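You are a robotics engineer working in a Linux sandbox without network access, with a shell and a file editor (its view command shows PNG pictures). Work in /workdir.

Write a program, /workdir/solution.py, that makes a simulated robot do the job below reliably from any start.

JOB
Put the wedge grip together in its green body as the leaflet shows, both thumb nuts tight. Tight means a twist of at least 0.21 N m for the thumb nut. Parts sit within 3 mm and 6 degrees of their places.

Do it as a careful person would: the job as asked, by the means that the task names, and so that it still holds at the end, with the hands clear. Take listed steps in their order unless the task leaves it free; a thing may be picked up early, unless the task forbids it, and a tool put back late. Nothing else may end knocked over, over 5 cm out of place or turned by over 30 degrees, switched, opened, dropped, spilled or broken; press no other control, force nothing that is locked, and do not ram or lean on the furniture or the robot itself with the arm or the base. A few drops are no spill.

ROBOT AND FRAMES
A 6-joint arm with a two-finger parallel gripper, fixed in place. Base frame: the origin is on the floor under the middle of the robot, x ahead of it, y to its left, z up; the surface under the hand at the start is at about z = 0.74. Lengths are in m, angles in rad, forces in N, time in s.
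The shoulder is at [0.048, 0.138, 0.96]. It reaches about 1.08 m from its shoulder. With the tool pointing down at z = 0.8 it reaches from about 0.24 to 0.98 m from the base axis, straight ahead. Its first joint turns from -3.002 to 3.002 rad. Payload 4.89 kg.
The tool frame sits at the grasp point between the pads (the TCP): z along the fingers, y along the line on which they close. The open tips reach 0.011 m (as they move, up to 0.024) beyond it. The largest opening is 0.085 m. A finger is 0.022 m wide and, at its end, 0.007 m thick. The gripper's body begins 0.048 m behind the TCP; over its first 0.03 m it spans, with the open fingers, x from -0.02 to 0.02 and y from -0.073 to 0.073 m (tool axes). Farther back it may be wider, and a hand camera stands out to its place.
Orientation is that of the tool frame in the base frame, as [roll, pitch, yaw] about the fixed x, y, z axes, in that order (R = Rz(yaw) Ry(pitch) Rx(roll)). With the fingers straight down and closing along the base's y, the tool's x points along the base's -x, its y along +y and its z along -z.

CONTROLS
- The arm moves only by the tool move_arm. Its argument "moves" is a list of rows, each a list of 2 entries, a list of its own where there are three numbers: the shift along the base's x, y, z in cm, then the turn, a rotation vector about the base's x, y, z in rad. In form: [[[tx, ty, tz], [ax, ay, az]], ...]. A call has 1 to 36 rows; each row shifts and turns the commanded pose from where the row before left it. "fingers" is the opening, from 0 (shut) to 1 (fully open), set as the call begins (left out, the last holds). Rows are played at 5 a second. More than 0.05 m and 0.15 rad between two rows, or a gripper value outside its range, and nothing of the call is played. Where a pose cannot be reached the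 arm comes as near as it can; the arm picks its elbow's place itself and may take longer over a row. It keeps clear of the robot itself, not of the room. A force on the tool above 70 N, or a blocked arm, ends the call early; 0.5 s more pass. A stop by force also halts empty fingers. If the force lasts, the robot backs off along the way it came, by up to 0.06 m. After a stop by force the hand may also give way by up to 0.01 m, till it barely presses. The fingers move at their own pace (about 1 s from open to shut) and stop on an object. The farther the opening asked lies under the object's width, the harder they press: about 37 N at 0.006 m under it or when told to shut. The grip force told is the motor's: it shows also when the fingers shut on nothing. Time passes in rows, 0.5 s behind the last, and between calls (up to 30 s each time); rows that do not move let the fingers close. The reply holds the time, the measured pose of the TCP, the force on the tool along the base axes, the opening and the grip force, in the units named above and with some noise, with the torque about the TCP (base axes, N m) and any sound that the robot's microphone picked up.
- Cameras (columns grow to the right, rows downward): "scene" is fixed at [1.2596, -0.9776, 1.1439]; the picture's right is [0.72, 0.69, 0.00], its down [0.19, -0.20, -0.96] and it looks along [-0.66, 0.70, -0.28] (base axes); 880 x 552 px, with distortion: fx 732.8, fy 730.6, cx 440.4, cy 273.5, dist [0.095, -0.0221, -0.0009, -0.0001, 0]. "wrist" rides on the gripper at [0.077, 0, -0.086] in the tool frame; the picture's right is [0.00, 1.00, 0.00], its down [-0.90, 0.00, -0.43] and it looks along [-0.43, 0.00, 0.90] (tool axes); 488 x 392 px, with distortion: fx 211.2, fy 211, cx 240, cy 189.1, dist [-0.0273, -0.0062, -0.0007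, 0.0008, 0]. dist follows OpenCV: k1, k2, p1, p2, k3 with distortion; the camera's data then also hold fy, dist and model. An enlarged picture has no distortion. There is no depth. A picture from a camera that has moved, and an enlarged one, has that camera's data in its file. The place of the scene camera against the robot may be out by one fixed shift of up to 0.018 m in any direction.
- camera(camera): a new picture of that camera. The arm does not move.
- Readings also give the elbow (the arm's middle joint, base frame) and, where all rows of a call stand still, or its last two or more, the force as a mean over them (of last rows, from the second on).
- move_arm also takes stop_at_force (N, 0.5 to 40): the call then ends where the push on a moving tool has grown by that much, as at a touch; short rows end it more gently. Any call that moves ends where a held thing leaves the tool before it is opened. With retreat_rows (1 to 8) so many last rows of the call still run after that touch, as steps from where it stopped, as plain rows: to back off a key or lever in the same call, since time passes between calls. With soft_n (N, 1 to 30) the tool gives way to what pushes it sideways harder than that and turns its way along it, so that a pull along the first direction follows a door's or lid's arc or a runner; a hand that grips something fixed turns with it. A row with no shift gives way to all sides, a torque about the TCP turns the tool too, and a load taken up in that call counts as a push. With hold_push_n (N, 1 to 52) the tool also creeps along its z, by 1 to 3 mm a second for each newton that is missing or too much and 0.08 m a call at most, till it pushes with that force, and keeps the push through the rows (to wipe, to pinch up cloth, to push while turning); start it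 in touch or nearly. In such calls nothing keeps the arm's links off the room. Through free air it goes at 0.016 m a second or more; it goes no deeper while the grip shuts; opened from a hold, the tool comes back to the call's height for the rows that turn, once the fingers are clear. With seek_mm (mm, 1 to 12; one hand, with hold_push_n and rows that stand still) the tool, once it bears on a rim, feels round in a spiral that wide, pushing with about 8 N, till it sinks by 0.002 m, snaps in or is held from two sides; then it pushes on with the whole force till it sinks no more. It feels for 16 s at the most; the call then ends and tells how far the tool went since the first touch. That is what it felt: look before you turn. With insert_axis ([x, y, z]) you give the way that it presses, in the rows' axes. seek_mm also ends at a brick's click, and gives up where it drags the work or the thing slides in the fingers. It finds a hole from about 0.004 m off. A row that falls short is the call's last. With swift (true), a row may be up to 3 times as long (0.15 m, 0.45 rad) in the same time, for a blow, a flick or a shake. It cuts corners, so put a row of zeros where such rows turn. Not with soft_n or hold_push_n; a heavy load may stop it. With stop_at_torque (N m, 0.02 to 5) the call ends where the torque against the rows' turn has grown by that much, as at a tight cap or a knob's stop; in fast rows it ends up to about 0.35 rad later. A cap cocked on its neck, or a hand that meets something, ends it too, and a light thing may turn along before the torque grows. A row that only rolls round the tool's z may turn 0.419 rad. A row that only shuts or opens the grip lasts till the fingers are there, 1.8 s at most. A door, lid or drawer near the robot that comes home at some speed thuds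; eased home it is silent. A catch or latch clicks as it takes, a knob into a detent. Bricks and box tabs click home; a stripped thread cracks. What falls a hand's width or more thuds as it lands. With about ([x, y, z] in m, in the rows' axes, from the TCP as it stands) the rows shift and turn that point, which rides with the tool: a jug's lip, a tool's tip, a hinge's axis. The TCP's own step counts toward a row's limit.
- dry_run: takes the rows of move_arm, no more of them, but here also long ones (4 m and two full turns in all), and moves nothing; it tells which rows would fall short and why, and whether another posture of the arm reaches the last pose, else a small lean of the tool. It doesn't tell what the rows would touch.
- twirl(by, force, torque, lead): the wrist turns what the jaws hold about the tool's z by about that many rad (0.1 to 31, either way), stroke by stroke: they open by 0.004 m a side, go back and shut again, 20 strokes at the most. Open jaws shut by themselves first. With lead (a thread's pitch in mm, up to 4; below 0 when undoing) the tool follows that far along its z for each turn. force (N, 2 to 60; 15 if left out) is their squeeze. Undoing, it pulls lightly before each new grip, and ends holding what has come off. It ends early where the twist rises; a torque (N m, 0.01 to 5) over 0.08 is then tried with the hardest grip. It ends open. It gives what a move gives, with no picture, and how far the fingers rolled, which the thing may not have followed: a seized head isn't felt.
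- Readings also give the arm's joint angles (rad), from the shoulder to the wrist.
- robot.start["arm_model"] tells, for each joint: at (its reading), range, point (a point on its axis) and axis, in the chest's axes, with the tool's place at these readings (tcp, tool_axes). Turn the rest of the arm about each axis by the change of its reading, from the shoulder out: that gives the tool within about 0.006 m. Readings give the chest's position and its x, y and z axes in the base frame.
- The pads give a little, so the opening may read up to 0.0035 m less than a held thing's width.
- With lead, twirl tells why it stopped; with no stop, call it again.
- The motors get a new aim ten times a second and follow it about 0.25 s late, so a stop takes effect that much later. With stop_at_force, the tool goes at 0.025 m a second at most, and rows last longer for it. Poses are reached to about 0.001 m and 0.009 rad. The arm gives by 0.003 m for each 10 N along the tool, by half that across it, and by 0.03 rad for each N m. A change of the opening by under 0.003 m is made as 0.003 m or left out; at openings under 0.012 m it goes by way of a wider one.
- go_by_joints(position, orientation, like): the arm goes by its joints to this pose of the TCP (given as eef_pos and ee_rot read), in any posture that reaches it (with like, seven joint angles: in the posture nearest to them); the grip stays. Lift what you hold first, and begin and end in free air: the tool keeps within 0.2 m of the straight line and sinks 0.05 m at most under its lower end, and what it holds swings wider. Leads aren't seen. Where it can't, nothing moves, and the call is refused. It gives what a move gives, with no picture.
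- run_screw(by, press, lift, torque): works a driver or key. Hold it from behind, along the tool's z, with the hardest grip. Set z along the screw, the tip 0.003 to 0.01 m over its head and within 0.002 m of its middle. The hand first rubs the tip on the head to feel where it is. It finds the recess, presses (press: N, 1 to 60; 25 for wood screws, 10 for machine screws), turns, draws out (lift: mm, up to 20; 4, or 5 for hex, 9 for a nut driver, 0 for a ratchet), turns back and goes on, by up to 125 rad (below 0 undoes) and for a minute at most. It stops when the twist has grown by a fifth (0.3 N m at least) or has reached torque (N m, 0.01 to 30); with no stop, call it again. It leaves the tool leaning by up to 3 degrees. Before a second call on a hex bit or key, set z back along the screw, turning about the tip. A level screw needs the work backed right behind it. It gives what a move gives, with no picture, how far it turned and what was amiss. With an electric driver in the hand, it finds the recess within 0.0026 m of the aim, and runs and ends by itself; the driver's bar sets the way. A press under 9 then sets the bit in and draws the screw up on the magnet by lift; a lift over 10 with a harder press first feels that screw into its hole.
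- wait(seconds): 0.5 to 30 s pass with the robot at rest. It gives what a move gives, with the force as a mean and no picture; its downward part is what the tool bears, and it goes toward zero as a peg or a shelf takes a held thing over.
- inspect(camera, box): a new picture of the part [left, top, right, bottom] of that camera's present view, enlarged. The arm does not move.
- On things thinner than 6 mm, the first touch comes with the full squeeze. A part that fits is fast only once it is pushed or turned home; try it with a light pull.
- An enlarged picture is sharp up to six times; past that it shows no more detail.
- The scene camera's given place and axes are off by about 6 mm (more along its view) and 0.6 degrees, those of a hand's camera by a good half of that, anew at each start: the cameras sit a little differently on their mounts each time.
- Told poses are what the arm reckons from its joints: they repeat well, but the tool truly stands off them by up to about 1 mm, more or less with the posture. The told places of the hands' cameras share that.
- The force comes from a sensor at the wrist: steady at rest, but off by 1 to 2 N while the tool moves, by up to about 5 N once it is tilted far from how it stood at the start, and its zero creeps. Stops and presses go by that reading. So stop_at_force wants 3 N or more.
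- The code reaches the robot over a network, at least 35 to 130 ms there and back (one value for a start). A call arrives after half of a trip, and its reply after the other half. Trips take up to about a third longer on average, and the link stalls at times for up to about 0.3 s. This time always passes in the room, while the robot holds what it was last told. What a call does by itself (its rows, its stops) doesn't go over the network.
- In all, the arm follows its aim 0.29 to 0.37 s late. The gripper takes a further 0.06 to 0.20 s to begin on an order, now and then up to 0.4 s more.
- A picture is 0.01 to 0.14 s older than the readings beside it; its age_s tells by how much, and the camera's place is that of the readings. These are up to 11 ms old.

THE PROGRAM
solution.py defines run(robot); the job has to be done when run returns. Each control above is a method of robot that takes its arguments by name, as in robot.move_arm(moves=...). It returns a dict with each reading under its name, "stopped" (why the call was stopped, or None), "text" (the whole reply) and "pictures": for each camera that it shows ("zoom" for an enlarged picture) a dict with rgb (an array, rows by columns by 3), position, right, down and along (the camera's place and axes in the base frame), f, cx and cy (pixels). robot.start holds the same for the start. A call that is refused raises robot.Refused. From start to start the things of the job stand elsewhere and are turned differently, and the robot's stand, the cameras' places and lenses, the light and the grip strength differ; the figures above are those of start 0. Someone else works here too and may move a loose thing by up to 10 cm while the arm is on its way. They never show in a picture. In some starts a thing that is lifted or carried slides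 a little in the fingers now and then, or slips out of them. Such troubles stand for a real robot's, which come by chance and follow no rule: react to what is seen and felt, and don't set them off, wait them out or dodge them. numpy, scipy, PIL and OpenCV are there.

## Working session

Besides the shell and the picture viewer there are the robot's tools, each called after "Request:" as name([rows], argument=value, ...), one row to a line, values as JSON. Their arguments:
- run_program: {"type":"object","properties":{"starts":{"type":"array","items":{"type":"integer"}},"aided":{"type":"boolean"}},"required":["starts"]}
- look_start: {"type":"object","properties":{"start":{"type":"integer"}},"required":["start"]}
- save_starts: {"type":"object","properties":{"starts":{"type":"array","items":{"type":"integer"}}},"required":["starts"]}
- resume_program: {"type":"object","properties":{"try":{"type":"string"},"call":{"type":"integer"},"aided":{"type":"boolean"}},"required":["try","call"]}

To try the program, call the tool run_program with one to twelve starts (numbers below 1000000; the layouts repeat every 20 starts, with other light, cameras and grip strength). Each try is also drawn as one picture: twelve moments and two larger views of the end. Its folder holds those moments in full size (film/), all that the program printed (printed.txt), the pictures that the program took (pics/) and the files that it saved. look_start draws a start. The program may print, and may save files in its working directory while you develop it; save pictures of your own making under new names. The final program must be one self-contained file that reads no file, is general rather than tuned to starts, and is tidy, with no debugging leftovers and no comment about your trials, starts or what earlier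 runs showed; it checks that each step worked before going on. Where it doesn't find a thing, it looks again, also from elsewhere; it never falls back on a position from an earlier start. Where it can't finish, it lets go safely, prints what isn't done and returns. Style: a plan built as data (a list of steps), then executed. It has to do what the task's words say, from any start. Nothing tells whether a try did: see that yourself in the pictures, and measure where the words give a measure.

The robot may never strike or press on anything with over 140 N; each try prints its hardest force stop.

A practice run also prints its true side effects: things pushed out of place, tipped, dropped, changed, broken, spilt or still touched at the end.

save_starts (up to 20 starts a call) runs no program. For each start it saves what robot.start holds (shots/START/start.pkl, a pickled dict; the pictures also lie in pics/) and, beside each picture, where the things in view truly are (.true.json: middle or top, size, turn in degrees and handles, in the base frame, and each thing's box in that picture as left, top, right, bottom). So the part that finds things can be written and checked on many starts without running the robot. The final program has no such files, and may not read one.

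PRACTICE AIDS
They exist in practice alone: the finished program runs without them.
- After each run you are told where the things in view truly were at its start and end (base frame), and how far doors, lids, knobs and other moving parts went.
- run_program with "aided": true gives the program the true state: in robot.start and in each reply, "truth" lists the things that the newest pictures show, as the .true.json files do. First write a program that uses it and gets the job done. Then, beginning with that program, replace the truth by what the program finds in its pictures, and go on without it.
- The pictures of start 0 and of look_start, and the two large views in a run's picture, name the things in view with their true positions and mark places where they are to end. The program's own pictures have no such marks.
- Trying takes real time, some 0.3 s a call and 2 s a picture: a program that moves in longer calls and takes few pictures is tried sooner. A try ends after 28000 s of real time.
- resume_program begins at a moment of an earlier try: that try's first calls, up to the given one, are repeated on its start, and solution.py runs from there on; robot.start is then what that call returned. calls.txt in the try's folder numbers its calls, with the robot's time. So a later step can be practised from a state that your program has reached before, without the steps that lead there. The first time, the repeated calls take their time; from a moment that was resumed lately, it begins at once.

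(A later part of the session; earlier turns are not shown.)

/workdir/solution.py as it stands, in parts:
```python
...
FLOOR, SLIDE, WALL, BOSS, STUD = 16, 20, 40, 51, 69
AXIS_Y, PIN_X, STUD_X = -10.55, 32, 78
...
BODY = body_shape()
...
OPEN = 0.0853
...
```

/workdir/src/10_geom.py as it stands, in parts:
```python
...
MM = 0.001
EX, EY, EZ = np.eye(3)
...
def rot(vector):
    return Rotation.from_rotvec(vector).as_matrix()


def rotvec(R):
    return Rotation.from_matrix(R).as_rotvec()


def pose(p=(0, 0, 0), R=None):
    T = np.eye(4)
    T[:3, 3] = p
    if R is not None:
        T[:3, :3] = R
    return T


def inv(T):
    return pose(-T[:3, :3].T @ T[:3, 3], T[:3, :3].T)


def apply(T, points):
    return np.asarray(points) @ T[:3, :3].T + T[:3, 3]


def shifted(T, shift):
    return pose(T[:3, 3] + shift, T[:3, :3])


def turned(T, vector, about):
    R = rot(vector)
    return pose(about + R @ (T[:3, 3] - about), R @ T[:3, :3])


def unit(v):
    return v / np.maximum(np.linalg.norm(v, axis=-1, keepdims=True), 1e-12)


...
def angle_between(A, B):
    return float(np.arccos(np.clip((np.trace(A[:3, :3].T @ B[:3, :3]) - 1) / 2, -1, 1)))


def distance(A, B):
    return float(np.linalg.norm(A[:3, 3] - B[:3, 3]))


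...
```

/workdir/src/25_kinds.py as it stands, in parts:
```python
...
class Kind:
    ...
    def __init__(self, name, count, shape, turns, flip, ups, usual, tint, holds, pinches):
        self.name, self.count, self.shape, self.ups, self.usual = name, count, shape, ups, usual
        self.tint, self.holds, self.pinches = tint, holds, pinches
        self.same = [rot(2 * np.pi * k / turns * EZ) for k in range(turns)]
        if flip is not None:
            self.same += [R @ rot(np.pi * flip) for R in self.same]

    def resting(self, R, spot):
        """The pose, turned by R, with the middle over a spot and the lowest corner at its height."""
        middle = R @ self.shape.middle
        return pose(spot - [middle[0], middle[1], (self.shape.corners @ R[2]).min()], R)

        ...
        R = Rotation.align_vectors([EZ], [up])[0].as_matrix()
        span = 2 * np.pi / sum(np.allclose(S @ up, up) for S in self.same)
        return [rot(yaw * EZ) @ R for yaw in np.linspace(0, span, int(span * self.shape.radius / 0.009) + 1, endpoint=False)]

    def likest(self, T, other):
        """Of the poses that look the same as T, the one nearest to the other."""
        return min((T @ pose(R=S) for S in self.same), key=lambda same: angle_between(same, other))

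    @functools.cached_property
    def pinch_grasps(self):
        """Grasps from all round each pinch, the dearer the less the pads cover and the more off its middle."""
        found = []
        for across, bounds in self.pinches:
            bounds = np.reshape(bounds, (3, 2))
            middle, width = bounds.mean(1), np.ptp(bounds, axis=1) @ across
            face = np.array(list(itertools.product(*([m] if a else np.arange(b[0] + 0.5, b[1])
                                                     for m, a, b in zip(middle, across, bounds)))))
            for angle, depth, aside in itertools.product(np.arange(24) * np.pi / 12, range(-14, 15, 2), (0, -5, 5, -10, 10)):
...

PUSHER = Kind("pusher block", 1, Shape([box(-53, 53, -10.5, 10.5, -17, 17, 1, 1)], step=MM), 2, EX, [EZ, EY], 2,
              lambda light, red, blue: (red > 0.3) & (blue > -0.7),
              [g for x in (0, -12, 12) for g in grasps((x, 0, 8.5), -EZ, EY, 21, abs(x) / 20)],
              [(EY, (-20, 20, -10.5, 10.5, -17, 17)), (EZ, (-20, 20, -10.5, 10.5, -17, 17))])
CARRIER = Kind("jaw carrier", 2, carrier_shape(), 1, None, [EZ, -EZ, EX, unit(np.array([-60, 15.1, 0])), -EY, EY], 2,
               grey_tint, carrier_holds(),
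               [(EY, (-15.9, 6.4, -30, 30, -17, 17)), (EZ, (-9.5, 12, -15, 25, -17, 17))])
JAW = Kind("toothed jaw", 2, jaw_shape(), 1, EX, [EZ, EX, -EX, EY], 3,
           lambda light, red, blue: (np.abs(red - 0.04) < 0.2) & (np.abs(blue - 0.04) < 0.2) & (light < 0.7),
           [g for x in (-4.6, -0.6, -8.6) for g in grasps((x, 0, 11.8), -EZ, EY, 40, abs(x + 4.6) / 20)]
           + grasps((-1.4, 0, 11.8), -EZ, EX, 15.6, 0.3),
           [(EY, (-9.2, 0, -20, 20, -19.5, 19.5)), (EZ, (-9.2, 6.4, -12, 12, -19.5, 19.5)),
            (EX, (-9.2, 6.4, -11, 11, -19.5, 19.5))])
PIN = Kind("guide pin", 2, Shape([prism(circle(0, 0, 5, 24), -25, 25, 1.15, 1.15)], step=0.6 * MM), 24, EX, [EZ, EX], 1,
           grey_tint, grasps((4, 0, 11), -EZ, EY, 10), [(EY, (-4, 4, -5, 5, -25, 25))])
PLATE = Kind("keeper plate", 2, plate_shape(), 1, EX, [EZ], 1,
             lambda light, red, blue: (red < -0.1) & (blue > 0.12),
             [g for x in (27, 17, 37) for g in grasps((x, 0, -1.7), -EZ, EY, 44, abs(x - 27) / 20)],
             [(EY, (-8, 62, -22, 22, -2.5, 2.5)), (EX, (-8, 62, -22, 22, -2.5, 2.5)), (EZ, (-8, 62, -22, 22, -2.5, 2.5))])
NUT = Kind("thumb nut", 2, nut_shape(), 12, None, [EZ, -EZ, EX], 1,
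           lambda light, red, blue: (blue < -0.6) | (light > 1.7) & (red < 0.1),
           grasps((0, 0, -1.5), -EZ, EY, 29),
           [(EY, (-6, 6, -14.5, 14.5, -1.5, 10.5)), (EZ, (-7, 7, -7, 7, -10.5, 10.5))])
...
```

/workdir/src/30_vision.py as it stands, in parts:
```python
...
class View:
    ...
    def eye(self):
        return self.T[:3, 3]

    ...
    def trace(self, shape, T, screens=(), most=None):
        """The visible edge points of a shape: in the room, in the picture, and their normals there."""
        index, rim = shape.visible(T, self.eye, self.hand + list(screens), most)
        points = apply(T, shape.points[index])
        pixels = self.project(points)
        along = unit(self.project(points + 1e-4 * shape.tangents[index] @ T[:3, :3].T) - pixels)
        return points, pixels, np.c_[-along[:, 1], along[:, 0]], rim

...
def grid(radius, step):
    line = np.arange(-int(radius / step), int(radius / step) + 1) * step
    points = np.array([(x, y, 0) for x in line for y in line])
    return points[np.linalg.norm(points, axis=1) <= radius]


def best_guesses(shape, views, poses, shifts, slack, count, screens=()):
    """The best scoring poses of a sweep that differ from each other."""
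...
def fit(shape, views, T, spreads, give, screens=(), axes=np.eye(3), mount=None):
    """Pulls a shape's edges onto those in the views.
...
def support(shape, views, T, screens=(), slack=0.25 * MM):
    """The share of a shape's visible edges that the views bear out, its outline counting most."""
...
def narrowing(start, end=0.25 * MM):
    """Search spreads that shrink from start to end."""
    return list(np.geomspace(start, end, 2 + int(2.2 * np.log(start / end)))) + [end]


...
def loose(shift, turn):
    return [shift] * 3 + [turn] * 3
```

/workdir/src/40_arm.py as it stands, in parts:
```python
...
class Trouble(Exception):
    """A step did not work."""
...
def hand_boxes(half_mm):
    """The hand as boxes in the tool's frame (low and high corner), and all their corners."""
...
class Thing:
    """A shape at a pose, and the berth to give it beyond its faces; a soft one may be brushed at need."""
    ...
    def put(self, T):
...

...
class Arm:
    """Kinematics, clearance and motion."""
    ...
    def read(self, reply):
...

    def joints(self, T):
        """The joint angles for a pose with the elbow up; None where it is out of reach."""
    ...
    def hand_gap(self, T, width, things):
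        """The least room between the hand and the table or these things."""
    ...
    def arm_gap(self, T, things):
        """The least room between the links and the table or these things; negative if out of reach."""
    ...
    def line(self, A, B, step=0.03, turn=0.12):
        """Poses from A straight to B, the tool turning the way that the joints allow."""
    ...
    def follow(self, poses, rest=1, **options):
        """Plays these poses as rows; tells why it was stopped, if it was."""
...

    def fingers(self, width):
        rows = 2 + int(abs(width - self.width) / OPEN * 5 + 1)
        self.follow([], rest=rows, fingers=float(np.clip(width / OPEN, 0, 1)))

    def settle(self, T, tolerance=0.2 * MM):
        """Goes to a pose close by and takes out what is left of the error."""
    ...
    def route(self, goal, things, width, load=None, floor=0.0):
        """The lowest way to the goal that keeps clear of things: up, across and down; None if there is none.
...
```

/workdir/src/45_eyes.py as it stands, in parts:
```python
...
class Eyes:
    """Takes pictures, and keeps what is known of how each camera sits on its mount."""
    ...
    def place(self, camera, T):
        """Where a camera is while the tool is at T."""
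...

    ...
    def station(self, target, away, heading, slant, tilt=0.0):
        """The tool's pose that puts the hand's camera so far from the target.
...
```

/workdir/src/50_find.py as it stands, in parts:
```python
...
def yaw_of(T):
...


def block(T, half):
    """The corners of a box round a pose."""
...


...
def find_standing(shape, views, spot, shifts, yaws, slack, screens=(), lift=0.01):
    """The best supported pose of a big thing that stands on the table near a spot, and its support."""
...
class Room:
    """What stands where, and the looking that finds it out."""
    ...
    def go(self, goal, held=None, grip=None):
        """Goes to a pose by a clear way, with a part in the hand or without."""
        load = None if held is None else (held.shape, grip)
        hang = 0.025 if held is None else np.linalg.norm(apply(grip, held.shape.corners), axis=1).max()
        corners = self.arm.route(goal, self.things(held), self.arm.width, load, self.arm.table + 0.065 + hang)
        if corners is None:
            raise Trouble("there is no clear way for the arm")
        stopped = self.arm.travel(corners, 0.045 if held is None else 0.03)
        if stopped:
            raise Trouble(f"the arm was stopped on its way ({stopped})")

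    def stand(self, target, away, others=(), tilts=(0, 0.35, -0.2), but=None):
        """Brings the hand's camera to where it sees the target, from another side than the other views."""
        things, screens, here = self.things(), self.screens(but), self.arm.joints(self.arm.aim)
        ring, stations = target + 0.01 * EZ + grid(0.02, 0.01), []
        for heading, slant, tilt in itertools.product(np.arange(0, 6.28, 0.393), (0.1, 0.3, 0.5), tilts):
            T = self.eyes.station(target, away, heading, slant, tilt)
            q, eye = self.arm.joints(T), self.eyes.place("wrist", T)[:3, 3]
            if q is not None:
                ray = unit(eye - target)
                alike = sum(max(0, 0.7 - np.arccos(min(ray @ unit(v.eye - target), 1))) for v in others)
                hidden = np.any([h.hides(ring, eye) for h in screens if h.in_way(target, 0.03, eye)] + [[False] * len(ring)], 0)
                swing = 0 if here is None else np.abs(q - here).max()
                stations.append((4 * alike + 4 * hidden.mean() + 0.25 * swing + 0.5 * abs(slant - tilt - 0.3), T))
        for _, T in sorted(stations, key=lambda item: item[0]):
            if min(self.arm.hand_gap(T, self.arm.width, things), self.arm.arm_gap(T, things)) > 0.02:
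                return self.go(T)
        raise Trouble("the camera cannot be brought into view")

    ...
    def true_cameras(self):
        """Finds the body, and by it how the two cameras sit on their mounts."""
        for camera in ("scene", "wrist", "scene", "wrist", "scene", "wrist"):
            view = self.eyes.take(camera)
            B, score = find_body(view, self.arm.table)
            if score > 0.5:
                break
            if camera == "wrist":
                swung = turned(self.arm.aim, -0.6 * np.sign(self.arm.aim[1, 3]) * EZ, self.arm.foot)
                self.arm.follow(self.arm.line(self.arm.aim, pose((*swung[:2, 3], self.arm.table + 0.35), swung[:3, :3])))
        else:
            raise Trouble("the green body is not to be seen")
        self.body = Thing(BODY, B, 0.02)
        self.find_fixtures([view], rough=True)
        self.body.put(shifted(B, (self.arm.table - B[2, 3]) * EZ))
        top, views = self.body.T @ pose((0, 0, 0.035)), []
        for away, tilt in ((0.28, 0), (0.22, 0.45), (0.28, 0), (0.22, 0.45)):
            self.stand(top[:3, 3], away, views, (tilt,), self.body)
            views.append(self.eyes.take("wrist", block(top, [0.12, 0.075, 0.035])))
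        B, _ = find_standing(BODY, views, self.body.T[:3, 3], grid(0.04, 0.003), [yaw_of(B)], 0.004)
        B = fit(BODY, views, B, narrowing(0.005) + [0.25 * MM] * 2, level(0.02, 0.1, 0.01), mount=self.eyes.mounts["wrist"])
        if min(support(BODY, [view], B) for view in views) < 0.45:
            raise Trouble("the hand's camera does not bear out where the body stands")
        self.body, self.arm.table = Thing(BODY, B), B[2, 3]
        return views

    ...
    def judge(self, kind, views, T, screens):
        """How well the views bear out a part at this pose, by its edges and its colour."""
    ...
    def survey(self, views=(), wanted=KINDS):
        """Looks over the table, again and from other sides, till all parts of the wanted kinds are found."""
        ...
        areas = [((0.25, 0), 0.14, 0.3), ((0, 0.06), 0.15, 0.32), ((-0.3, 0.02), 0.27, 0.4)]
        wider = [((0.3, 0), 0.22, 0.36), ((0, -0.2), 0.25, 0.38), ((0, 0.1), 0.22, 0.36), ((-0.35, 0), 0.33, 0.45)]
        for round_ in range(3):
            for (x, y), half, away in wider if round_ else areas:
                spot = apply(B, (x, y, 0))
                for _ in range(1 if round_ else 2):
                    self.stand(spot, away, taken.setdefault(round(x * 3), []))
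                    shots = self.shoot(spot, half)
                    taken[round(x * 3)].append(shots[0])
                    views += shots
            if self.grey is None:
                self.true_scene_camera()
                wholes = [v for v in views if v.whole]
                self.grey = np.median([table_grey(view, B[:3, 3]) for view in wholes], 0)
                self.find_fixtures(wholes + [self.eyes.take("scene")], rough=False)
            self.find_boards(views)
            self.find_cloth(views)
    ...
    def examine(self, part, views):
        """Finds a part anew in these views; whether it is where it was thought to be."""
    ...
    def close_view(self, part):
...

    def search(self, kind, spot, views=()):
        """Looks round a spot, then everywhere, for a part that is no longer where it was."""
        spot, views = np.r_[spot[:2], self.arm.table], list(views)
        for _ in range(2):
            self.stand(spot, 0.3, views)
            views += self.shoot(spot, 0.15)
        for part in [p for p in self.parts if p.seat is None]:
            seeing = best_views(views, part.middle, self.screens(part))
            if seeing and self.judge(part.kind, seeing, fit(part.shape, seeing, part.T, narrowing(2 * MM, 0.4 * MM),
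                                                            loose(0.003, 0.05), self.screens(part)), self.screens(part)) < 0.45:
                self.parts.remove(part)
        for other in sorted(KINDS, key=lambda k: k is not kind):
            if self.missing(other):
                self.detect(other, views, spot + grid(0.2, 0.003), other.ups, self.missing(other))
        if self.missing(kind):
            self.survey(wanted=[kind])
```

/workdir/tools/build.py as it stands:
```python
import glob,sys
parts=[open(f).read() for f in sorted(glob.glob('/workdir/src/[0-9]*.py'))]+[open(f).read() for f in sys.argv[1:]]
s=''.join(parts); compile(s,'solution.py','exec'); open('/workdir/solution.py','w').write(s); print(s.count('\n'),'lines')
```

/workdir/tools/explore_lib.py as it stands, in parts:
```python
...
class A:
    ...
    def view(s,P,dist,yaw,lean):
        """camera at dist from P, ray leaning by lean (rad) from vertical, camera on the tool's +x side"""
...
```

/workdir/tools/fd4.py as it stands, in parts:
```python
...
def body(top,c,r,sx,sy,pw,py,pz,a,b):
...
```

```bash
cd /workdir; python - <<'E'
p='/workdir/src/50_find.py'; s=open(p).read()
s=s.replace('''        """Brings the hand's camera to where it sees the target, from another side than the other views."""''','''        """Brings the hand's camera to where it sees the target, from another side than these other places."""''')
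s=s.replace("min(ray @ unit(v.eye - target), 1))) for v in others)","min(ray @ unit(other - target), 1))) for other in others)")
s=s.replace("self.stand(top[:3, 3], away, views, (tilt,), self.body)","self.stand(top[:3, 3], away, [v.eye for v in views], (tilt,), self.body)")
s=s.replace("taken[round(x * 3)].append(shots[0])","taken[round(x * 3)].append(shots[0].eye)")
s=s.replace('''    def search(self, kind, spot, views=()):''','''    def search(self, kind, spot):''')
s=s.replace('''        spot, views = np.r_[spot[:2], self.arm.table], list(views)
        for _ in range(2):
            self.stand(spot, 0.3, views)''','''        spot, views = np.r_[spot[:2], self.arm.table], []
        for _ in range(2):
            self.stand(spot, 0.3, [v.eye for v in views[:1]])''')
s=s.replace('''        hang = 0.025 if held is None else np.linalg.norm(apply(grip, held.shape.corners), axis=1).max()
        corners = self.arm.route(goal, self.things(held), self.arm.width, load, self.arm.table + 0.065 + hang)''','''        hang = 0.04 if held is None else goal[2, 3] - apply(goal @ grip, held.shape.corners)[:, 2].min()
        corners = self.arm.route(goal, self.things(held), self.arm.width, load, self.arm.table + 0.055 + hang)''')
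s+='''
    def reckon_body(self, views, screens):
        """Takes the body, and all that goes by it, to be where the hand's camera now sees it."""
        B = fit(BODY, views, self.body.T, narrowing(1.5 * MM), [0.002, 0.002, 0.5 * MM, 0.002, 0.002, 0.005], screens)
        if support(BODY, views, B, screens) < 0.4:
            B, score = find_standing(BODY, views, B[:3, 3], grid(0.11, 0.004), yaw_of(B) + np.arange(-4, 5) * 0.08, 0.003,
                                     screens, 0.001)
            if score < 0.4:
                raise Trouble("the body is not where it was")
        change = B @ inv(self.body.T)
        for thing in [self.body] + [part for part in self.parts if part.seat is not None]:
            thing.put(change @ thing.T)
        if np.linalg.norm(apply(change, self.body.middle) - self.body.middle) < 3 * MM:
            mount = self.eyes.mounts["scene"]
            mount[:] = inv(self.eyes.fixed) @ change @ self.eyes.fixed @ mount
'''
open(p,'w').write(s)
p='/workdir/src/25_kinds.py'; s=open(p).read()
s=s.replace("2, EX, [EZ, EY], 2,","2, EX, [EZ, EY, EX], 2,")
s=s.replace('''    @functools.cached_property
    def pinch_grasps''','''    def regrasps(self, goal):
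        """Each direction that may point up, and how many regrasps it takes from there till the goal does."""
        ups = np.unique(np.round([S @ up for S in self.same for up in self.ups], 6), axis=0)
        level = np.abs(ups @ np.transpose([S @ across for S in self.same for across, _ in self.pinches])) < 0.26
        linked = (level @ level.T) & (ups @ ups.T > -0.3)
        counts = np.where(np.max([ups @ S @ goal for S in self.same], 0) > 0.99, 0, 9)
        for _ in range(3):
            counts = np.minimum(counts, np.where(linked, counts + 1, 9).min(1))
        return ups, counts

    @functools.cached_property
    def pinch_grasps''')
open(p,'w').write(s)
E
cat > src/60_grasp.py <<'E'


# ---------------------------------------------------------------- choosing grasps

HOVER = pose((0, 0, -0.06))
Move = collections.namedtuple("Move", "cost start grasp opening end release seats")


class Planner:
    """Chooses how to take a part: straight to its seat if it can be, else to a free spot to take it anew."""

    def __init__(self, arm, room):
        self.arm, self.room = arm, room

    def strain(self, part, T, grasp, widest=0.007):
        """The cost of having the hand round a part that is at T, and the opening to use; no room costs infinity."""
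        tool, things = T @ grasp.pose, self.room.things(part)
        q = self.arm.joints(tool) if tool[2, 2] < -0.3 else None
        if q is None:
            return np.inf, None
        links = min(self.arm.arm_gap(S, things) for S in (tool, tool @ HOVER, shifted(tool, 0.04 * EZ)))
        shut = self.arm.hand_gap(tool, grasp.width, things) if links > 0.005 else -1
        cost = 0.5 * (1 + tool[2, 2]) + 20 * max(0.03 - links, 0) + max(abs(q[5]) - 2.6, 0) + 0.02 * abs(q[5])
        best = np.inf, None
        for spare in (widest, 0.004, 0.0025) if shut > 0.3 * MM else ():
            opening = min(grasp.width + 2 * spare, OPEN)
            gap = min(shut, self.arm.hand_gap(tool, opening, things), self.arm.hand_gap(tool @ HOVER, opening, things))
            tight = 100 * (widest - spare) + 300 * max(0.003 - gap, 0)
            if gap > 0.3 * MM and cost + tight < best[0] and self.arm.hand_gap(tool, opening, [Thing(part.shape, T)]) > 0:
                best = cost + tight, opening
        return best

    def easiest(self, part, poses, grasp, widest=0.007):
        """Of these poses of the part: the least strain, the pose that has it, and the opening."""
        tried = [(*self.strain(part, T, grasp, widest), T) for T in poses]
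        cost, opening, T = min(tried, key=lambda item: item[0])
        return cost, T, opening

    def direct(self, part, seat, like=None):
        """The best move from where the part is into its seat; None if there is none."""
        moves, same = [], [pose(R=S) for S in part.kind.same]
        for grasp in part.kind.holds if like is None else [like.grasp]:
            first, start, opening = self.easiest(part, [part.T @ S for S in same], grasp)
            if first < np.inf:
                second, end, release = self.easiest(part, [seat @ S for S in same], grasp, 0.004)
                moves.append(Move(grasp.cost + first + second, start, grasp, opening, end, release, True))
        return min((move for move in moves if move.cost < np.inf), key=lambda move: move.cost, default=None)

    def free_spot(self, part):
        """The spot before the body that has most room round it and is easy to reach."""
        things = [t for t in self.room.things(part) if t not in self.room.boards.values()]
        spots = apply(self.room.body.T, [(x, y, 0) for x in (-0.08, -0.04, 0, 0.04, 0.08) for y in (-0.13, -0.16, -0.2)])

        def merit(spot):
            over = self.room.eyes.station(spot, 0.15, np.arctan2(spot[1], spot[0]) + np.pi, 0.5)
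            edges = min([t.gap(spot[None] + 4 * MM * EZ) for t in self.room.boards.values()] + [0.06])
            return (min(min(t.gap(spot[None] + 0.02 * EZ) for t in things), 0.09) + edges
                    + 2 * min(self.arm.arm_gap(shifted(over, 0.03 * unit(spot * [1, 1, 0])), things), 0.03)
                    - 0.05 * np.linalg.norm(spot[:2]))
        return max(spots, key=merit)

    def carry_over(self, part, ups, spot):
        """The best move that lays the part at a spot with one of these sides up; None if there is none."""
        kind, options = part.kind, []
        turns = [S for S in kind.same if S[2, 2] > 0][:kind.spins]
        for S in turns:
            start = part.T @ pose(R=S)
            tools = start @ np.array([g.pose for g in kind.pinch_grasps])
            for up in ups:
                there = np.array([up @ S @ g.pose[:3, :3] for g in kind.pinch_grasps])
                fair = (np.maximum(tools[:, 2, 2], there[:, 2]) < -0.4) & (np.abs(tools[:, 2, 1]) < 0.45) & (np.abs(there[:, 1]) < 0.3)
                options += [(kind.pinch_grasps[i].cost + 0.5 * (2 + tools[i, 2, 2] + there[i, 2]), start, kind.pinch_grasps[i], S.T @ up)
                            for i in np.nonzero(fair)[0]]
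        best, outward = None, np.arctan2(spot[1], spot[0])
        for least, start, grasp, up in sorted(options, key=lambda option: option[0]):
            if best is not None and least > best.cost - 0.15:
                break
            R = Rotation.align_vectors([EZ], [up])[0].as_matrix()
            lowest = min(apply(T @ grasp.pose, hand_boxes(round(grasp.width / 2 / MM, 1))[1])[:, 2].min()
                         for T in (start, kind.resting(R, spot)))
            first, opening = self.strain(part, start, grasp) if lowest > self.arm.table + MM else (np.inf, None)
            if first < np.inf and (best is None or grasp.cost + first < best.cost):
                ends = [kind.resting(rot((outward + k * np.pi / 4) * EZ) @ R, spot) for k in range(8)]
                second, end, release = self.easiest(part, ends, grasp)
                if grasp.cost + first + second < (np.inf if best is None else best.cost):
                    best = Move(grasp.cost + first + second, start, grasp, opening, end, release, False)
        return best

    def choose(self, part, seat):
        """The next move for a part that is to end in this seat; None if it cannot be taken."""
        move = self.direct(part, seat)
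        if move is not None and move.cost < 3.5:
            return move
        ups, counts = part.kind.regrasps(seat[2, :3])
        now, spot = counts[np.argmax(ups @ part.T[2, :3])], self.free_spot(part)
        parked = np.linalg.norm(part.middle[:2] - spot[:2]) < 0.04
        for count in range(max(now - 1, 0), now + (not parked)):
            other = self.carry_over(part, ups[counts == count], spot)
            if other is not None and (move is None or other.cost < move.cost - 1):
                return other
        return move

    def again(self, part, seat, move):
        """The same move for a part that has been seen more exactly, or another if that one won't do."""
        start = part.kind.likest(part.T, move.start)
        cost, opening = self.strain(part, start, move.grasp)
        if cost < move.cost + 0.3 and angle_between(start, move.start) < 0.35:
            return move._replace(start=start, opening=opening)
        return self.choose(part, seat)
E
cat > src/70_job.py <<'E'


# ---------------------------------------------------------------- doing the work

Step = collections.namedtuple("Step", "name kind seat lead finish")
PITCH, TIGHT = 1.25, 0.3


class Fitter:
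    """Takes the parts one by one and puts them in their seats."""

    def __init__(self, robot):
        self.robot, self.arm = robot, Arm(robot)
        self.eyes = Eyes(robot, self.arm)
        self.room = Room(self.arm, self.eyes)
        self.planner = Planner(self.arm, self.room)
        self.held = self.grip = self.held_width = None

    def look_round(self):
        self.room.survey(self.room.true_cameras())

    # ------------------------------------------------------------ taking and letting go

    def holding(self):
        return self.held is not None and self.arm.width > max(self.held_width - 0.012, 0.003)

    def creep(self, T, force):
        """Goes straight to a pose, stopping at a touch; whether it did."""
        return bool(self.arm.follow(self.arm.line(self.arm.aim, T, 0.004), stop_at_force=force))

    def seen_again(self, part, views):
        if not self.room.examine(part, views):
            self.room.parts.remove(part)
            self.room.search(part.kind, part.middle)
            raise Trouble(f"the {part.kind.name} was not where it had been seen")

    def take(self, part, seat, move):
        """Looks at a part from two sides, and grips and lifts it; gives the move that was begun."""
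        arm, room = self.arm, self.room
        room.stand(part.middle, 0.19, [self.eyes.place("wrist", move.start @ move.grasp.pose @ HOVER)[:3, 3]], but=part)
        views = [room.close_view(part)]
        self.seen_again(part, views)
        for _ in range(3):
            move = self.planner.again(part, seat, move)
            if move is None:
                raise Trouble(f"there is no room to take the {part.kind.name}")
            tool = move.start @ move.grasp.pose
            if len(views) > 1 and distance(tool @ HOVER, arm.aim) < 0.01 and angle_between(tool, arm.aim) < 0.15:
                break
            arm.fingers(move.opening)
            room.go(tool @ HOVER)
            views.append(room.close_view(part))
            self.seen_again(part, views)
        tool = part.kind.likest(part.T, move.start) @ move.grasp.pose
        arm.fingers(move.opening)
        arm.settle(tool @ HOVER, 0.5 * MM)
        if self.creep(tool @ pose((0, 0, -2 * MM)), 6):
            self.creep(tool @ HOVER, 20)
            raise Trouble(f"the fingers met something on their way to the {part.kind.name}")
        arm.settle(tool)
        arm.fingers(0)
        if not -0.0045 < arm.width - move.grasp.width < 0.0025:
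            found = arm.width
            arm.fingers(move.opening)
            self.creep(tool @ HOVER, 20)
            raise Trouble(f"the fingers shut to {found:.3f} m on the {part.kind.name}")
        self.held, self.held_width = part, arm.width
        self.grip = inv(arm.T) @ tool @ inv(move.grasp.pose)
        self.grip[1, 3] = inv(move.grasp.pose)[1, 3]
        if self.creep(shifted(arm.aim, 0.03 * EZ), 25) or not self.holding():
            raise Trouble(f"the {part.kind.name} did not come up")
        return move

    def let_go(self, opening):
        """Opens the fingers and draws them back from the part."""
        part, self.held = self.held, None
        part.put(self.arm.T @ self.grip)
        self.arm.fingers(opening)
        self.creep(self.arm.aim @ pose((0, 0, -0.025)), 12)
        self.arm.follow(self.arm.line(self.arm.aim, self.arm.aim @ pose((0, 0, -0.03))))

    # ------------------------------------------------------------ the part in the hand

    def look_at_grip(self):
        """Measures how the held part sits between the fingers; gives the hand camera's view."""
        part, tool = self.held, self.arm.T
        if not self.holding():
            raise Trouble(f"the {part.kind.name} has left the fingers")
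        guess, axes = tool @ self.grip, tool[:3, :3]
        room_round = apply(guess, part.shape.corners)
        room_round = np.vstack([room_round + d for d in 0.012 * np.vstack([np.eye(3), -np.eye(3)])])
        views = [self.eyes.take("wrist", room_round)]
        if self.eyes.scene_true and np.linalg.norm(guess[:3, 3] - self.room.body.middle) < 0.25:
            views.append(self.eyes.take("scene", room_round))
        screens = self.room.screens(part)
        swung = [turned(guess, a * axes[:, 1], apply(tool, (0, 0, 0.018))) for a in np.arange(-5, 6) * 0.09]
        slid = grid(0.014, 0.001)[:, [0, 2, 1]] @ axes.T
        found = []
        for T, handicap in [(guess, 0)] + [(T, 0.03) for T in best_guesses(part.shape, views, swung, slid, MM, 3, screens)]:
            T = fit(part.shape, views, T, narrowing(1.5 * MM), [2 * MM, 0.4 * MM, MM, 0.01, 0.05, part.kind.twist], screens, axes)
            found.append((support(part.shape, views, T, screens) - handicap, T))
        score, T = max(found, key=lambda item: item[0])
        if score > 0.35:
            self.grip = inv(tool) @ T
        part.put(tool @ self.grip)
        return views

    def set_down(self, end, opening):
        """Puts the held part down on the table."""
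        self.room.go(shifted(end, 0.025 * EZ) @ inv(self.grip), self.held, self.grip)
        self.look_at_grip()
        tool = end @ inv(self.grip)
        if self.arm.hand_gap(tool, self.arm.width, self.room.things(self.held)) < 0 or self.arm.joints(tool) is None:
            tool = shifted(self.arm.aim, -0.025 * EZ)
        self.arm.follow(self.arm.line(self.arm.aim, shifted(tool, 0.02 * EZ)))
        self.creep(shifted(tool, -0.02 * EZ), 4)
        self.let_go(opening)

    # ------------------------------------------------------------ seating

    def seat_of(self, step):
        """Where a step's part belongs: jaws and pins go by their carrier as it stands."""
        seat = self.room.body.T @ step.seat
        host = self.host_of(step)
        return seat if host is None else host.T @ inv(self.room.body.T @ host.seat) @ seat

    def host_of(self, step):
        carriers = [p for p in self.room.parts if p.kind is CARRIER and p.seat is not None and p.seat[0, 3] * step.seat[0, 3] > 0]
        return carriers[0] if carriers and step.kind in (JAW, PIN) else None

    def line_up(self, step, end, height):
        """Brings the held part to a height over its seat, by what the cameras show of both; gives the seat."""
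        arm, room, part = self.arm, self.room, self.held
        for _ in range(4):
            part.put(arm.T @ self.grip)
            wide = self.eyes.take("wrist", block(room.body.T @ pose((0, 0, 0.04)), [0.1, 0.056, 0.02]))
            room.reckon_body([wide], room.screens(room.body))
            views = self.look_at_grip()
            host = self.host_of(step)
            if host is not None:
                host.put(fit(host.shape, views + [wide], host.T, narrowing(MM), level(0.5 * MM, 0.01, 0.2 * MM), room.screens(host)))
            end = part.kind.likest(self.seat_of(step), end)
            if part.kind in (PIN, NUT):
                end = end @ pose(R=rot(rotvec(end[:3, :3].T @ part.T[:3, :3])[2] * EZ))
            tool = end @ inv(self.grip)
            if arm.hand_gap(tool, arm.width, room.things(part)) < -1.2 * MM or tool[2, 2] > -0.96 or arm.joints(tool) is None:
                raise Trouble(f"the {part.kind.name} has shifted too far in the fingers")
            above = shifted(end, height * EZ)
            if distance(above, part.T) < 0.5 * MM and angle_between(above, part.T) < 0.012:
                break
            arm.settle(above @ inv(self.grip))
        arm.settle(above @ inv(self.grip), 0.15 * MM)
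        return end

    def height_over(self, end):
        return (self.arm.T @ self.grip)[2, 3] - end[2, 3]

    def insert(self, step, move):
        """Lowers the held part into its seat, giving way where it catches."""
        arm = self.arm
        end = step.kind.likest(self.seat_of(step), move.end)
        self.room.go(shifted(end, (step.lead + 14) * MM * EZ) @ inv(self.grip), self.held, self.grip)
        for attempt in range(3):
            end = self.line_up(step, end, (step.lead + 3) * MM)
            start, free = arm.aim, arm.force
            for push in range(4):
                self.creep(shifted(arm.aim, -(self.height_over(end) + 2 * MM) * EZ), 8)
                if not self.holding():
                    raise Trouble(f"the {step.kind.name} has left the fingers")
                if self.height_over(end) < 1.2 * MM + step.kind.rides:
                    return end
                sideways = (arm.force - free) * [1, 1, 0]
                if np.linalg.norm(sideways) < 1:
                    break
                arm.follow([shifted(arm.aim, 0.5 * MM * unit(sideways) + 0.5 * MM * EZ)])
            self.creep(start, 25)
        raise Trouble(f"the {step.kind.name} does not go into its seat")

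    def check_seat(self, step, part):
        """Looks whether a part that was let go sits in its place."""
        room, screens = self.room, self.room.screens(part)
        views = [room.close_view(part)] + [self.eyes.take("scene", block(pose(part.middle), [0.04] * 3))] * self.eyes.scene_true
        T = fit(part.shape, views, part.T, narrowing(2 * MM), loose(2 * MM, 0.03), screens)
        seat = part.kind.likest(room.body.T @ step.seat, T)
        lean = np.arccos(min(abs(T[2, 2]), 1)) if part.kind in (PIN, NUT) else angle_between(T, seat)
        off = np.linalg.norm(apply(T, part.shape.middle) - apply(seat, part.shape.middle))
        score = support(part.shape, views, T, screens)
        part.put(T)
        if score < 0.35 or off > 2.3 * MM or lean > 0.07:
            raise Trouble(f"the {part.kind.name} does not sit in its place")
        part.seat = inv(room.body.T) @ seat

    def release(self, step, end, move):
        self.let_go(move.release)

    def screw_down(self, step, end, move):
        """Turns the nut down its stud till the twist tells that it is tight."""
        arm = self.arm
        for _ in range(6):
            arm.read(self.robot.twirl(by=31, torque=TIGHT, lead=PITCH))
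            arm.aim = arm.T
            if "twist" in str(arm.reply["stopped"]):
                break
        self.let_go(move.release)

    def fit_part(self, step):
        """One go at a step: as many regrasps as the part needs, then into its seat."""
        for _ in range(5):
            seat = self.seat_of(step)
            spare = [p for p in self.room.parts if p.kind is step.kind and p.seat is None]
            if not spare:
                self.room.survey(wanted=[step.kind])
                raise Trouble(f"no {step.kind.name} was in sight")
            right_way = [p for p in spare if max(p.T[2, :3] @ S @ seat[2, :3] for S in p.kind.same) > -0.7]
            moves = [(self.planner.choose(part, seat), part) for part in right_way or spare]
            moves = [(move, part) for move, part in moves if move is not None]
            if not moves:
                raise Trouble(f"there is no room to take the {step.kind.name}")
            move, part = min(moves, key=lambda item: item[0].cost + (not item[0].seats) * (
                2 + 4 * np.linalg.norm(item[1].middle - item[0].end[:3, 3])))
            move = self.take(part, seat, move)
            if move.seats:
                end = self.insert(step, move)
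                step.finish(self, step, end, move)
                return self.check_seat(step, part)
            self.set_down(move.end, move.release)
        raise Trouble(f"the {step.kind.name} could not be brought into the right grip")

    def recover(self):
        """After a trouble: puts down what is held, or looks for what has fallen."""
        part = self.held
        if part is not None and self.holding():
            self.creep(shifted(self.arm.aim, 0.02 * EZ), 25)
            now = self.arm.T @ self.grip
            ups, _ = part.kind.regrasps(EZ)
            R = Rotation.align_vectors([EZ], [now[:3, :3] @ ups[np.argmax(ups @ now[2, :3])]])[0].as_matrix()
            self.set_down(part.kind.resting(R @ now[:3, :3], self.planner.free_spot(part)), self.arm.width + 0.014)
        elif part is not None:
            self.held = None
            self.room.parts.remove(part)
            self.arm.follow(self.arm.line(self.arm.aim, shifted(self.arm.aim, 0.04 * EZ)))
            self.arm.fingers(OPEN)
            self.room.search(part.kind, self.arm.T[:3, 3])

    def do(self, step):
        """Does a step, with further goes after a trouble; whether it is done."""
        for _ in range(8):
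            try:
                if self.held is not None:
                    self.recover()
                self.fit_part(step)
                return True
            except Trouble as trouble:
                print(f"{step.name}: {trouble}")
        return False

    def stand_clear(self):
        self.arm.follow(self.arm.line(self.arm.aim, shifted(self.arm.aim, 0.08 * EZ)))
E
cat > src/80_plan.py <<'E'


# ---------------------------------------------------------------- the plan

def pair(kind, x, z, lead, finish=Fitter.release, mirror=EZ):
    """The steps for the right and the left one of a pair."""
    return [Step(f"{side} {kind.name}", kind, pose(np.array([sign * x, AXIS_Y, z]) * MM, R), lead, finish)
            for side, sign, R in (("right", 1, np.eye(3)), ("left", -1, rot(np.pi * mirror)))]


# Each step: the part, its seat in the body's frame, and from how many mm over the seat it may touch.
PLAN = [
    Step(PUSHER.name, PUSHER, pose(np.array([0, 30.5, FLOOR + 17]) * MM), 24, Fitter.release),
    *pair(CARRIER, PIN_X, FLOOR + 17, 34, mirror=EY),
    *pair(JAW, 15.8, SLIDE + 19.5, 30),
    *pair(PIN, PIN_X, FLOOR + 25, 34),
    *pair(PLATE, PIN_X, BOSS + 2.5, 18),
    *pair(NUT, STUD_X, BOSS + 15.5, 13, Fitter.screw_down),
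]


def run(robot):
    fitter, left = Fitter(robot), list(PLAN)
    try:
        fitter.look_round()
        while left and fitter.do(left[0]):
            left.pop(0)
    except (Trouble, robot.Refused) as trouble:
        print(f"stopped: {trouble}")
    fitter.stand_clear()
    print("not done: " + ", ".join(step.name for step in left) if left else "the wedge grip is together")
E
python - <<'E'
p='/workdir/src/25_kinds.py'; s=open(p).read()
s=s.replace('''        self.same = [rot(2''','''        self.spins, self.twist, self.rides = max(turns // 2, 1), 0.03, 0.0
        self.same = [rot(2''')
s+="CARRIER.twist, NUT.twist, NUT.rides = 0.2, 0.1, 0.0135\n"
open(p,'w').write(s)
p='/workdir/src/40_arm.py'; s=open(p).read()
s=s.replace('''    def fingers(self, width):
        rows = 2 + int(abs(width - self.width) / OPEN * 5 + 1)
        self.follow([], rest=rows, fingers=float(np.clip(width / OPEN, 0, 1)))
''','''    def fingers(self, width):
        if abs(width - self.width) > MM:
            rows = 3 + int(abs(width - self.width) / OPEN * 5)
            self.follow([], rest=rows, fingers=float(np.clip(width / OPEN, 0, 1)))
''')
open(p,'w').write(s)
E
cat > dev/hooks.py <<'E'


# ======================= development hooks
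import pickle as _pickle, time as _time, traceback as _tb
_LOG = []
_TXT = []
def _say(*a):
    _TXT.append(' '.join(str(x) for x in a))
def _v(x, k=1000, n=1): return str(np.round(np.asarray(x) * k, n).tolist())
def _pp(T): return _v(T[:3, 3]) + _v(np.degrees(Rotation.from_matrix(T[:3, :3]).as_euler('xyz')), 1)
class _Robot:
    def __init__(s, r): s.r, s.start, s.Refused, s.n, s.truth = r, r.start, r.Refused, 0, {}
    def __getattr__(s, name):
        def call(**k):
            s.n += 1
            o = getattr(s.r, name)(**k)
            if name in ('move_arm', 'twirl', 'wait'):
                _say(f'    #{s.n} {name}', len(k.get('moves', [])), {a: (round(b, 3) if isinstance(b, float) else b) for a, b in k.items() if a != 'moves'} or '', 't', o['time'], _v(o['eef_pos']), 'F', o['ft_force'], 'w', o['gripper_width'], o['grip_force'], o['stopped'] or '',
                     *[l for l in o['text'].split('\n') if name == 'twirl' and not l.startswith(('time','eef','ee_','ft_','grip','joint','elbow','chest')) or 'sound' in l or 'heard' in l])
            else:
                pic = list(o['pictures'].values())[0]
                s.pic = pic
                if o.get('truth'): s.truth = o['truth']
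            return o
        return call
_take = Eyes.take
def _take2(self, camera, points=None):
    v = _take(self, camera, points)
    v.id = len(_LOG)
    pic = dict(self.robot.pic); pic['rgb'] = cv2.imencode('.jpg', pic['rgb'], [1, 97, cv2.IMWRITE_JPEG_SAMPLING_FACTOR, cv2.IMWRITE_JPEG_SAMPLING_FACTOR_444])[1]
    _LOG.append(dict(tag=f'#{self.robot.n}', cam=camera, pic=pic, T=self.arm.T, w=self.arm.width, mount=self.mounts[camera].copy(), truth=self.robot.truth))
    return v
Eyes.take = _take2
_F = []
def _note(views, part, screens=None):
    for v in views:
        _LOG[v.id].setdefault('fits', []).append((part.kind.name, part.T.copy()))
        _LOG[v.id]['mount'] = v.mount.copy()
        _LOG[v.id]['room'] = _snap()
def _snap():
    r = _F[0].room
    return dict(body=r.body.T, leaflet=r.leaflet and r.leaflet.T, boards={k: b.T for k, b in r.boards.items()}, clutter={k: b.T for k, b in r.clutter.items()},
                parts=[(p.kind.name, p.T, p.seat) for p in r.parts], grey=r.grey, table=r.arm.table)
def _err(part):
    tr = [t for t in (_F[0].robot.truth or []) if t['name'] == part.kind.name]
    if not tr: return ''
    t = min(tr, key=lambda t: np.linalg.norm(part.middle - t['centre']))
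    return 'err' + _v(part.middle - t['centre']) + f" yaw {t['yaw']} tilt {t['tilt']}"
def _wrap(cls, name, after=None):
    f = getattr(cls, name)
    def g(self, *a, **k):
        t = _time.process_time()
        try:
            r = f(self, *a, **k)
        except Trouble as e:
            _say(f'  {name} TROUBLE {e}'); raise
        _say(f'  {name} [{_time.process_time() - t:.1f}s #{_F[0].robot.n}]', after(self, r, *a, **k) if after else '')
        return r
    setattr(cls, name, g)
def _mv(m): return 'None' if m is None else f"cost {m.cost:.2f} seats {m.seats} w {m.grasp.width*1e3:.0f} open {m.opening*1e3:.0f} rel {m.release*1e3:.0f} pick {_pp(m.start @ m.grasp.pose)} end {_pp(m.end @ m.grasp.pose)}"
def _ex(self, r, part, views):
    _note(views, part); sc = self.screens(part)
    return f"{r} {part.kind.name} {_pp(part.T)} views {[v.id for v in views]} {[round(float(self.judge(part.kind, [v], part.T, sc)), 2) for v in views]} {_err(part)}"
def _gr(self, views):
    _note(views, self.held); sc = self.room.screens(self.held)
    return f"grip {_pp(self.grip)} views {[v.id for v in views]} {[round(float(support(self.held.shape, [v], self.held.T, sc)), 2) for v in views]} {_err(self.held)}"
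def _sv(self, r, *a, **k):
    _LOG[-1]['room'] = _snap()
    return f"pics {len(_LOG)} body {_pp(self.body.T)} leaf {self.leaflet and _pp(self.leaflet.T)} boards {list(self.boards)} clutter {list(self.clutter)} scene {self.eyes.scene_true}" + ''.join(f"\n      {p.kind.name} {_v(p.middle)} up {_v(p.T[2,:3],1,2)}" for p in self.parts if p.seat is None)
_wrap(Room, 'survey', _sv); _wrap(Room, 'search', _sv); _wrap(Room, 'examine', _ex)
_wrap(Room, 'true_cameras', lambda s, r: _pp(s.eyes.mounts['wrist']))
_wrap(Room, 'reckon_body', lambda s, r, v, sc: _pp(s.body.T) + f' {support(BODY, v, s.body.T, sc):.2f}')
_wrap(Planner, 'choose', lambda s, r, *a: _mv(r))
_wrap(Fitter, 'take', lambda s, r, *a: _mv(r)); _wrap(Fitter, 'look_at_grip', _gr)
_wrap(Fitter, 'insert', lambda s, r, *a: f'height {s.height_over(r)*1e3:.1f}'); _wrap(Fitter, 'set_down'); _wrap(Fitter, 'recover')
_cs = Fitter.check_seat
def _cs2(self, step, part):
    n = len(_LOG)
    try: return _cs(self, step, part)
    finally:
        for l in _LOG[n:]: l.setdefault('fits', []).append((part.kind.name, part.T.copy())); l['room'] = _snap()
        seat = part.kind.likest(self.room.body.T @ step.seat, part.T)
        _say('  SEAT', step.name, 'off', _v((part.middle - apply(seat, part.shape.middle)) @ self.room.body.T[:3, :3]), 'deg', round(np.degrees(angle_between(seat, part.T)), 1), 'views', list(range(n, len(_LOG))), _err(part))
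Fitter.check_seat = _cs2
_do = Fitter.do
def _do2(self, step):
    _say('STEP', step.name, '#', self.robot.n)
    if STOP_AT and step.name == STOP_AT: return False
    return _do(self, step)
Fitter.do = _do2
_init = Fitter.__init__
def _init2(self, robot):
    _F[:] = [self]; _init(self, robot)
Fitter.__init__ = _init2
_run = run
STOP_AT = None
def run(robot):
    _LOG.clear(); _TXT.clear()
    try: _run(_Robot(robot))
    except Exception: print(_tb.format_exc()[-1200:])
    finally:
        _pickle.dump(_LOG, open('log.pkl', 'wb')); open('trace.txt', 'w').write('\n'.join(_TXT) + '\n')
E
python tools/build.py dev/hooks.py
```

```text
1745 lines
```

Request:
run_program(starts=[7], aided=true)

```text
start 7: the program ran to its end; ended at 166 s after 108 calls; force stops 0; side effects: none; picture: runs/008_start7/film.png
truly, at the start (base frame, m): pusher block middle [0.478, -0.302, 0.765], turned 75.0 degrees; jaw carrier middle [0.565, -0.413, 0.765], turned -93.0 degrees; toothed jaw middle [0.759, -0.322, 0.759], turned 83.0 degrees; jaw carrier middle [0.652, -0.334, 0.765], turned -32.0 degrees; toothed jaw middle [0.628, -0.502, 0.759], turned 129.0 degrees; guide pin middle [0.499, 0.1, 0.773], turned 88.0 degrees; keeper plate middle [0.671, 0.103, 0.76], turned -92.0 degrees; guide pin middle [0.502, 0.16, 0.773], turned 88.0 degrees; keeper plate middle [0.597, 0.106, 0.76], turned 88.0 degrees; thumb nut middle [0.654, 0.179, 0.758], turned 56.0 degrees; thumb nut middle [0.588, 0.233, 0.758], turned -11.0 degrees; pin board middle [0.592, 0.156, 0.754], turned 88.0 degrees; grip body middle [0.599, -0.1, 0.774], turned 90.0 degrees; wedge grip leaflet middle [0.365, -0.135, 0.873], turned 88.0 degrees; blue t-shirt middle [0.539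, 0.383, 0.79], its own corners (two of the hem, then the upper outer ends) [[0.497, 0.287, 0.746], [0.515, 0.318, 0.745], [0.579, 0.287, 0.774], [0.565, 0.288, 0.748]], the middle of its top edge [0.56, 0.439, 0.825], 12% lying open; laundry tub middle [0.545, 0.388, 0.78], turned 90.0 degrees
truly, at the end (base frame, m): pusher block middle [0.569, -0.1, 0.773], turned 90.0 degrees; jaw carrier middle [0.565, -0.413, 0.765], turned -93.0 degrees; toothed jaw middle [0.759, -0.322, 0.759], turned 83.0 degrees; jaw carrier middle [0.652, -0.334, 0.765], turned -32.0 degrees; toothed jaw middle [0.628, -0.502, 0.759], turned 129.0 degrees; guide pin middle [0.499, 0.1, 0.773], turned 88.0 degrees; keeper plate middle [0.671, 0.103, 0.76], turned -92.0 degrees; guide pin middle [0.502, 0.16, 0.773], turned 88.0 degrees; keeper plate middle [0.597, 0.106, 0.76], turned 88.0 degrees; thumb nut middle [0.654, 0.179, 0.758], turned 56.0 degrees; thumb nut middle [0.588, 0.233, 0.758], turned -11.0 degrees; grip body middle [0.599, -0.1, 0.774], turned 90.0 degrees; wedge grip leaflet middle [0.364, -0.135, 0.873], turned 88.0 degrees; pin board middle [0.592, 0.156, 0.754], turned 88.0 degrees; jaw board middle [0.58, -0.356, 0.744], turned 87.0 degrees
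Traceback (most recent call last):
  File "solution.py", line 1742, in run
    try: _run(_Robot(robot))
         ~~~~^^^^^^^^^^^^^^^
  File "solution.py", line 1638, in run
    while left and fitter.do(left[0]):
                   ~~~~~~~~~^^^^^^^^^
  File "solution.py", line 1732, in _do2
    return _do(self, step)
  File "solution.py", line 1605, in do
    self.fit_part(step)
    ~~~~~~~~~~~~~^^^^^^
  File "solution.py", line 1579, in fit_part
    return self.check_seat(step, part)
           ~~~~~~~~~~~~~~~^^^^^^^^^^^^
  File "solution.py", line 1722, in _cs2
    try: return _cs(self, step, part)
                ~~~^^^^^^^^^^^^^^^^^^
  File "solution.py", line 1536, in check_seat
    views = [room.close_view(part)] + [self.eyes.take("scene", block(pose(part.middle), [0.04] * 3))] * self.eyes.scene_true
                                      ~~~~~~~~~~~~~~~~~~~~~~~~~~~~~~~~~~~~~~~~~~~~~~~~~~~~~~~~~~~~~~~~^~~~~~~~~~~~~~~~~~~~~~
TypeError: can't multiply sequence by non-int of type 'numpy.bool'
```

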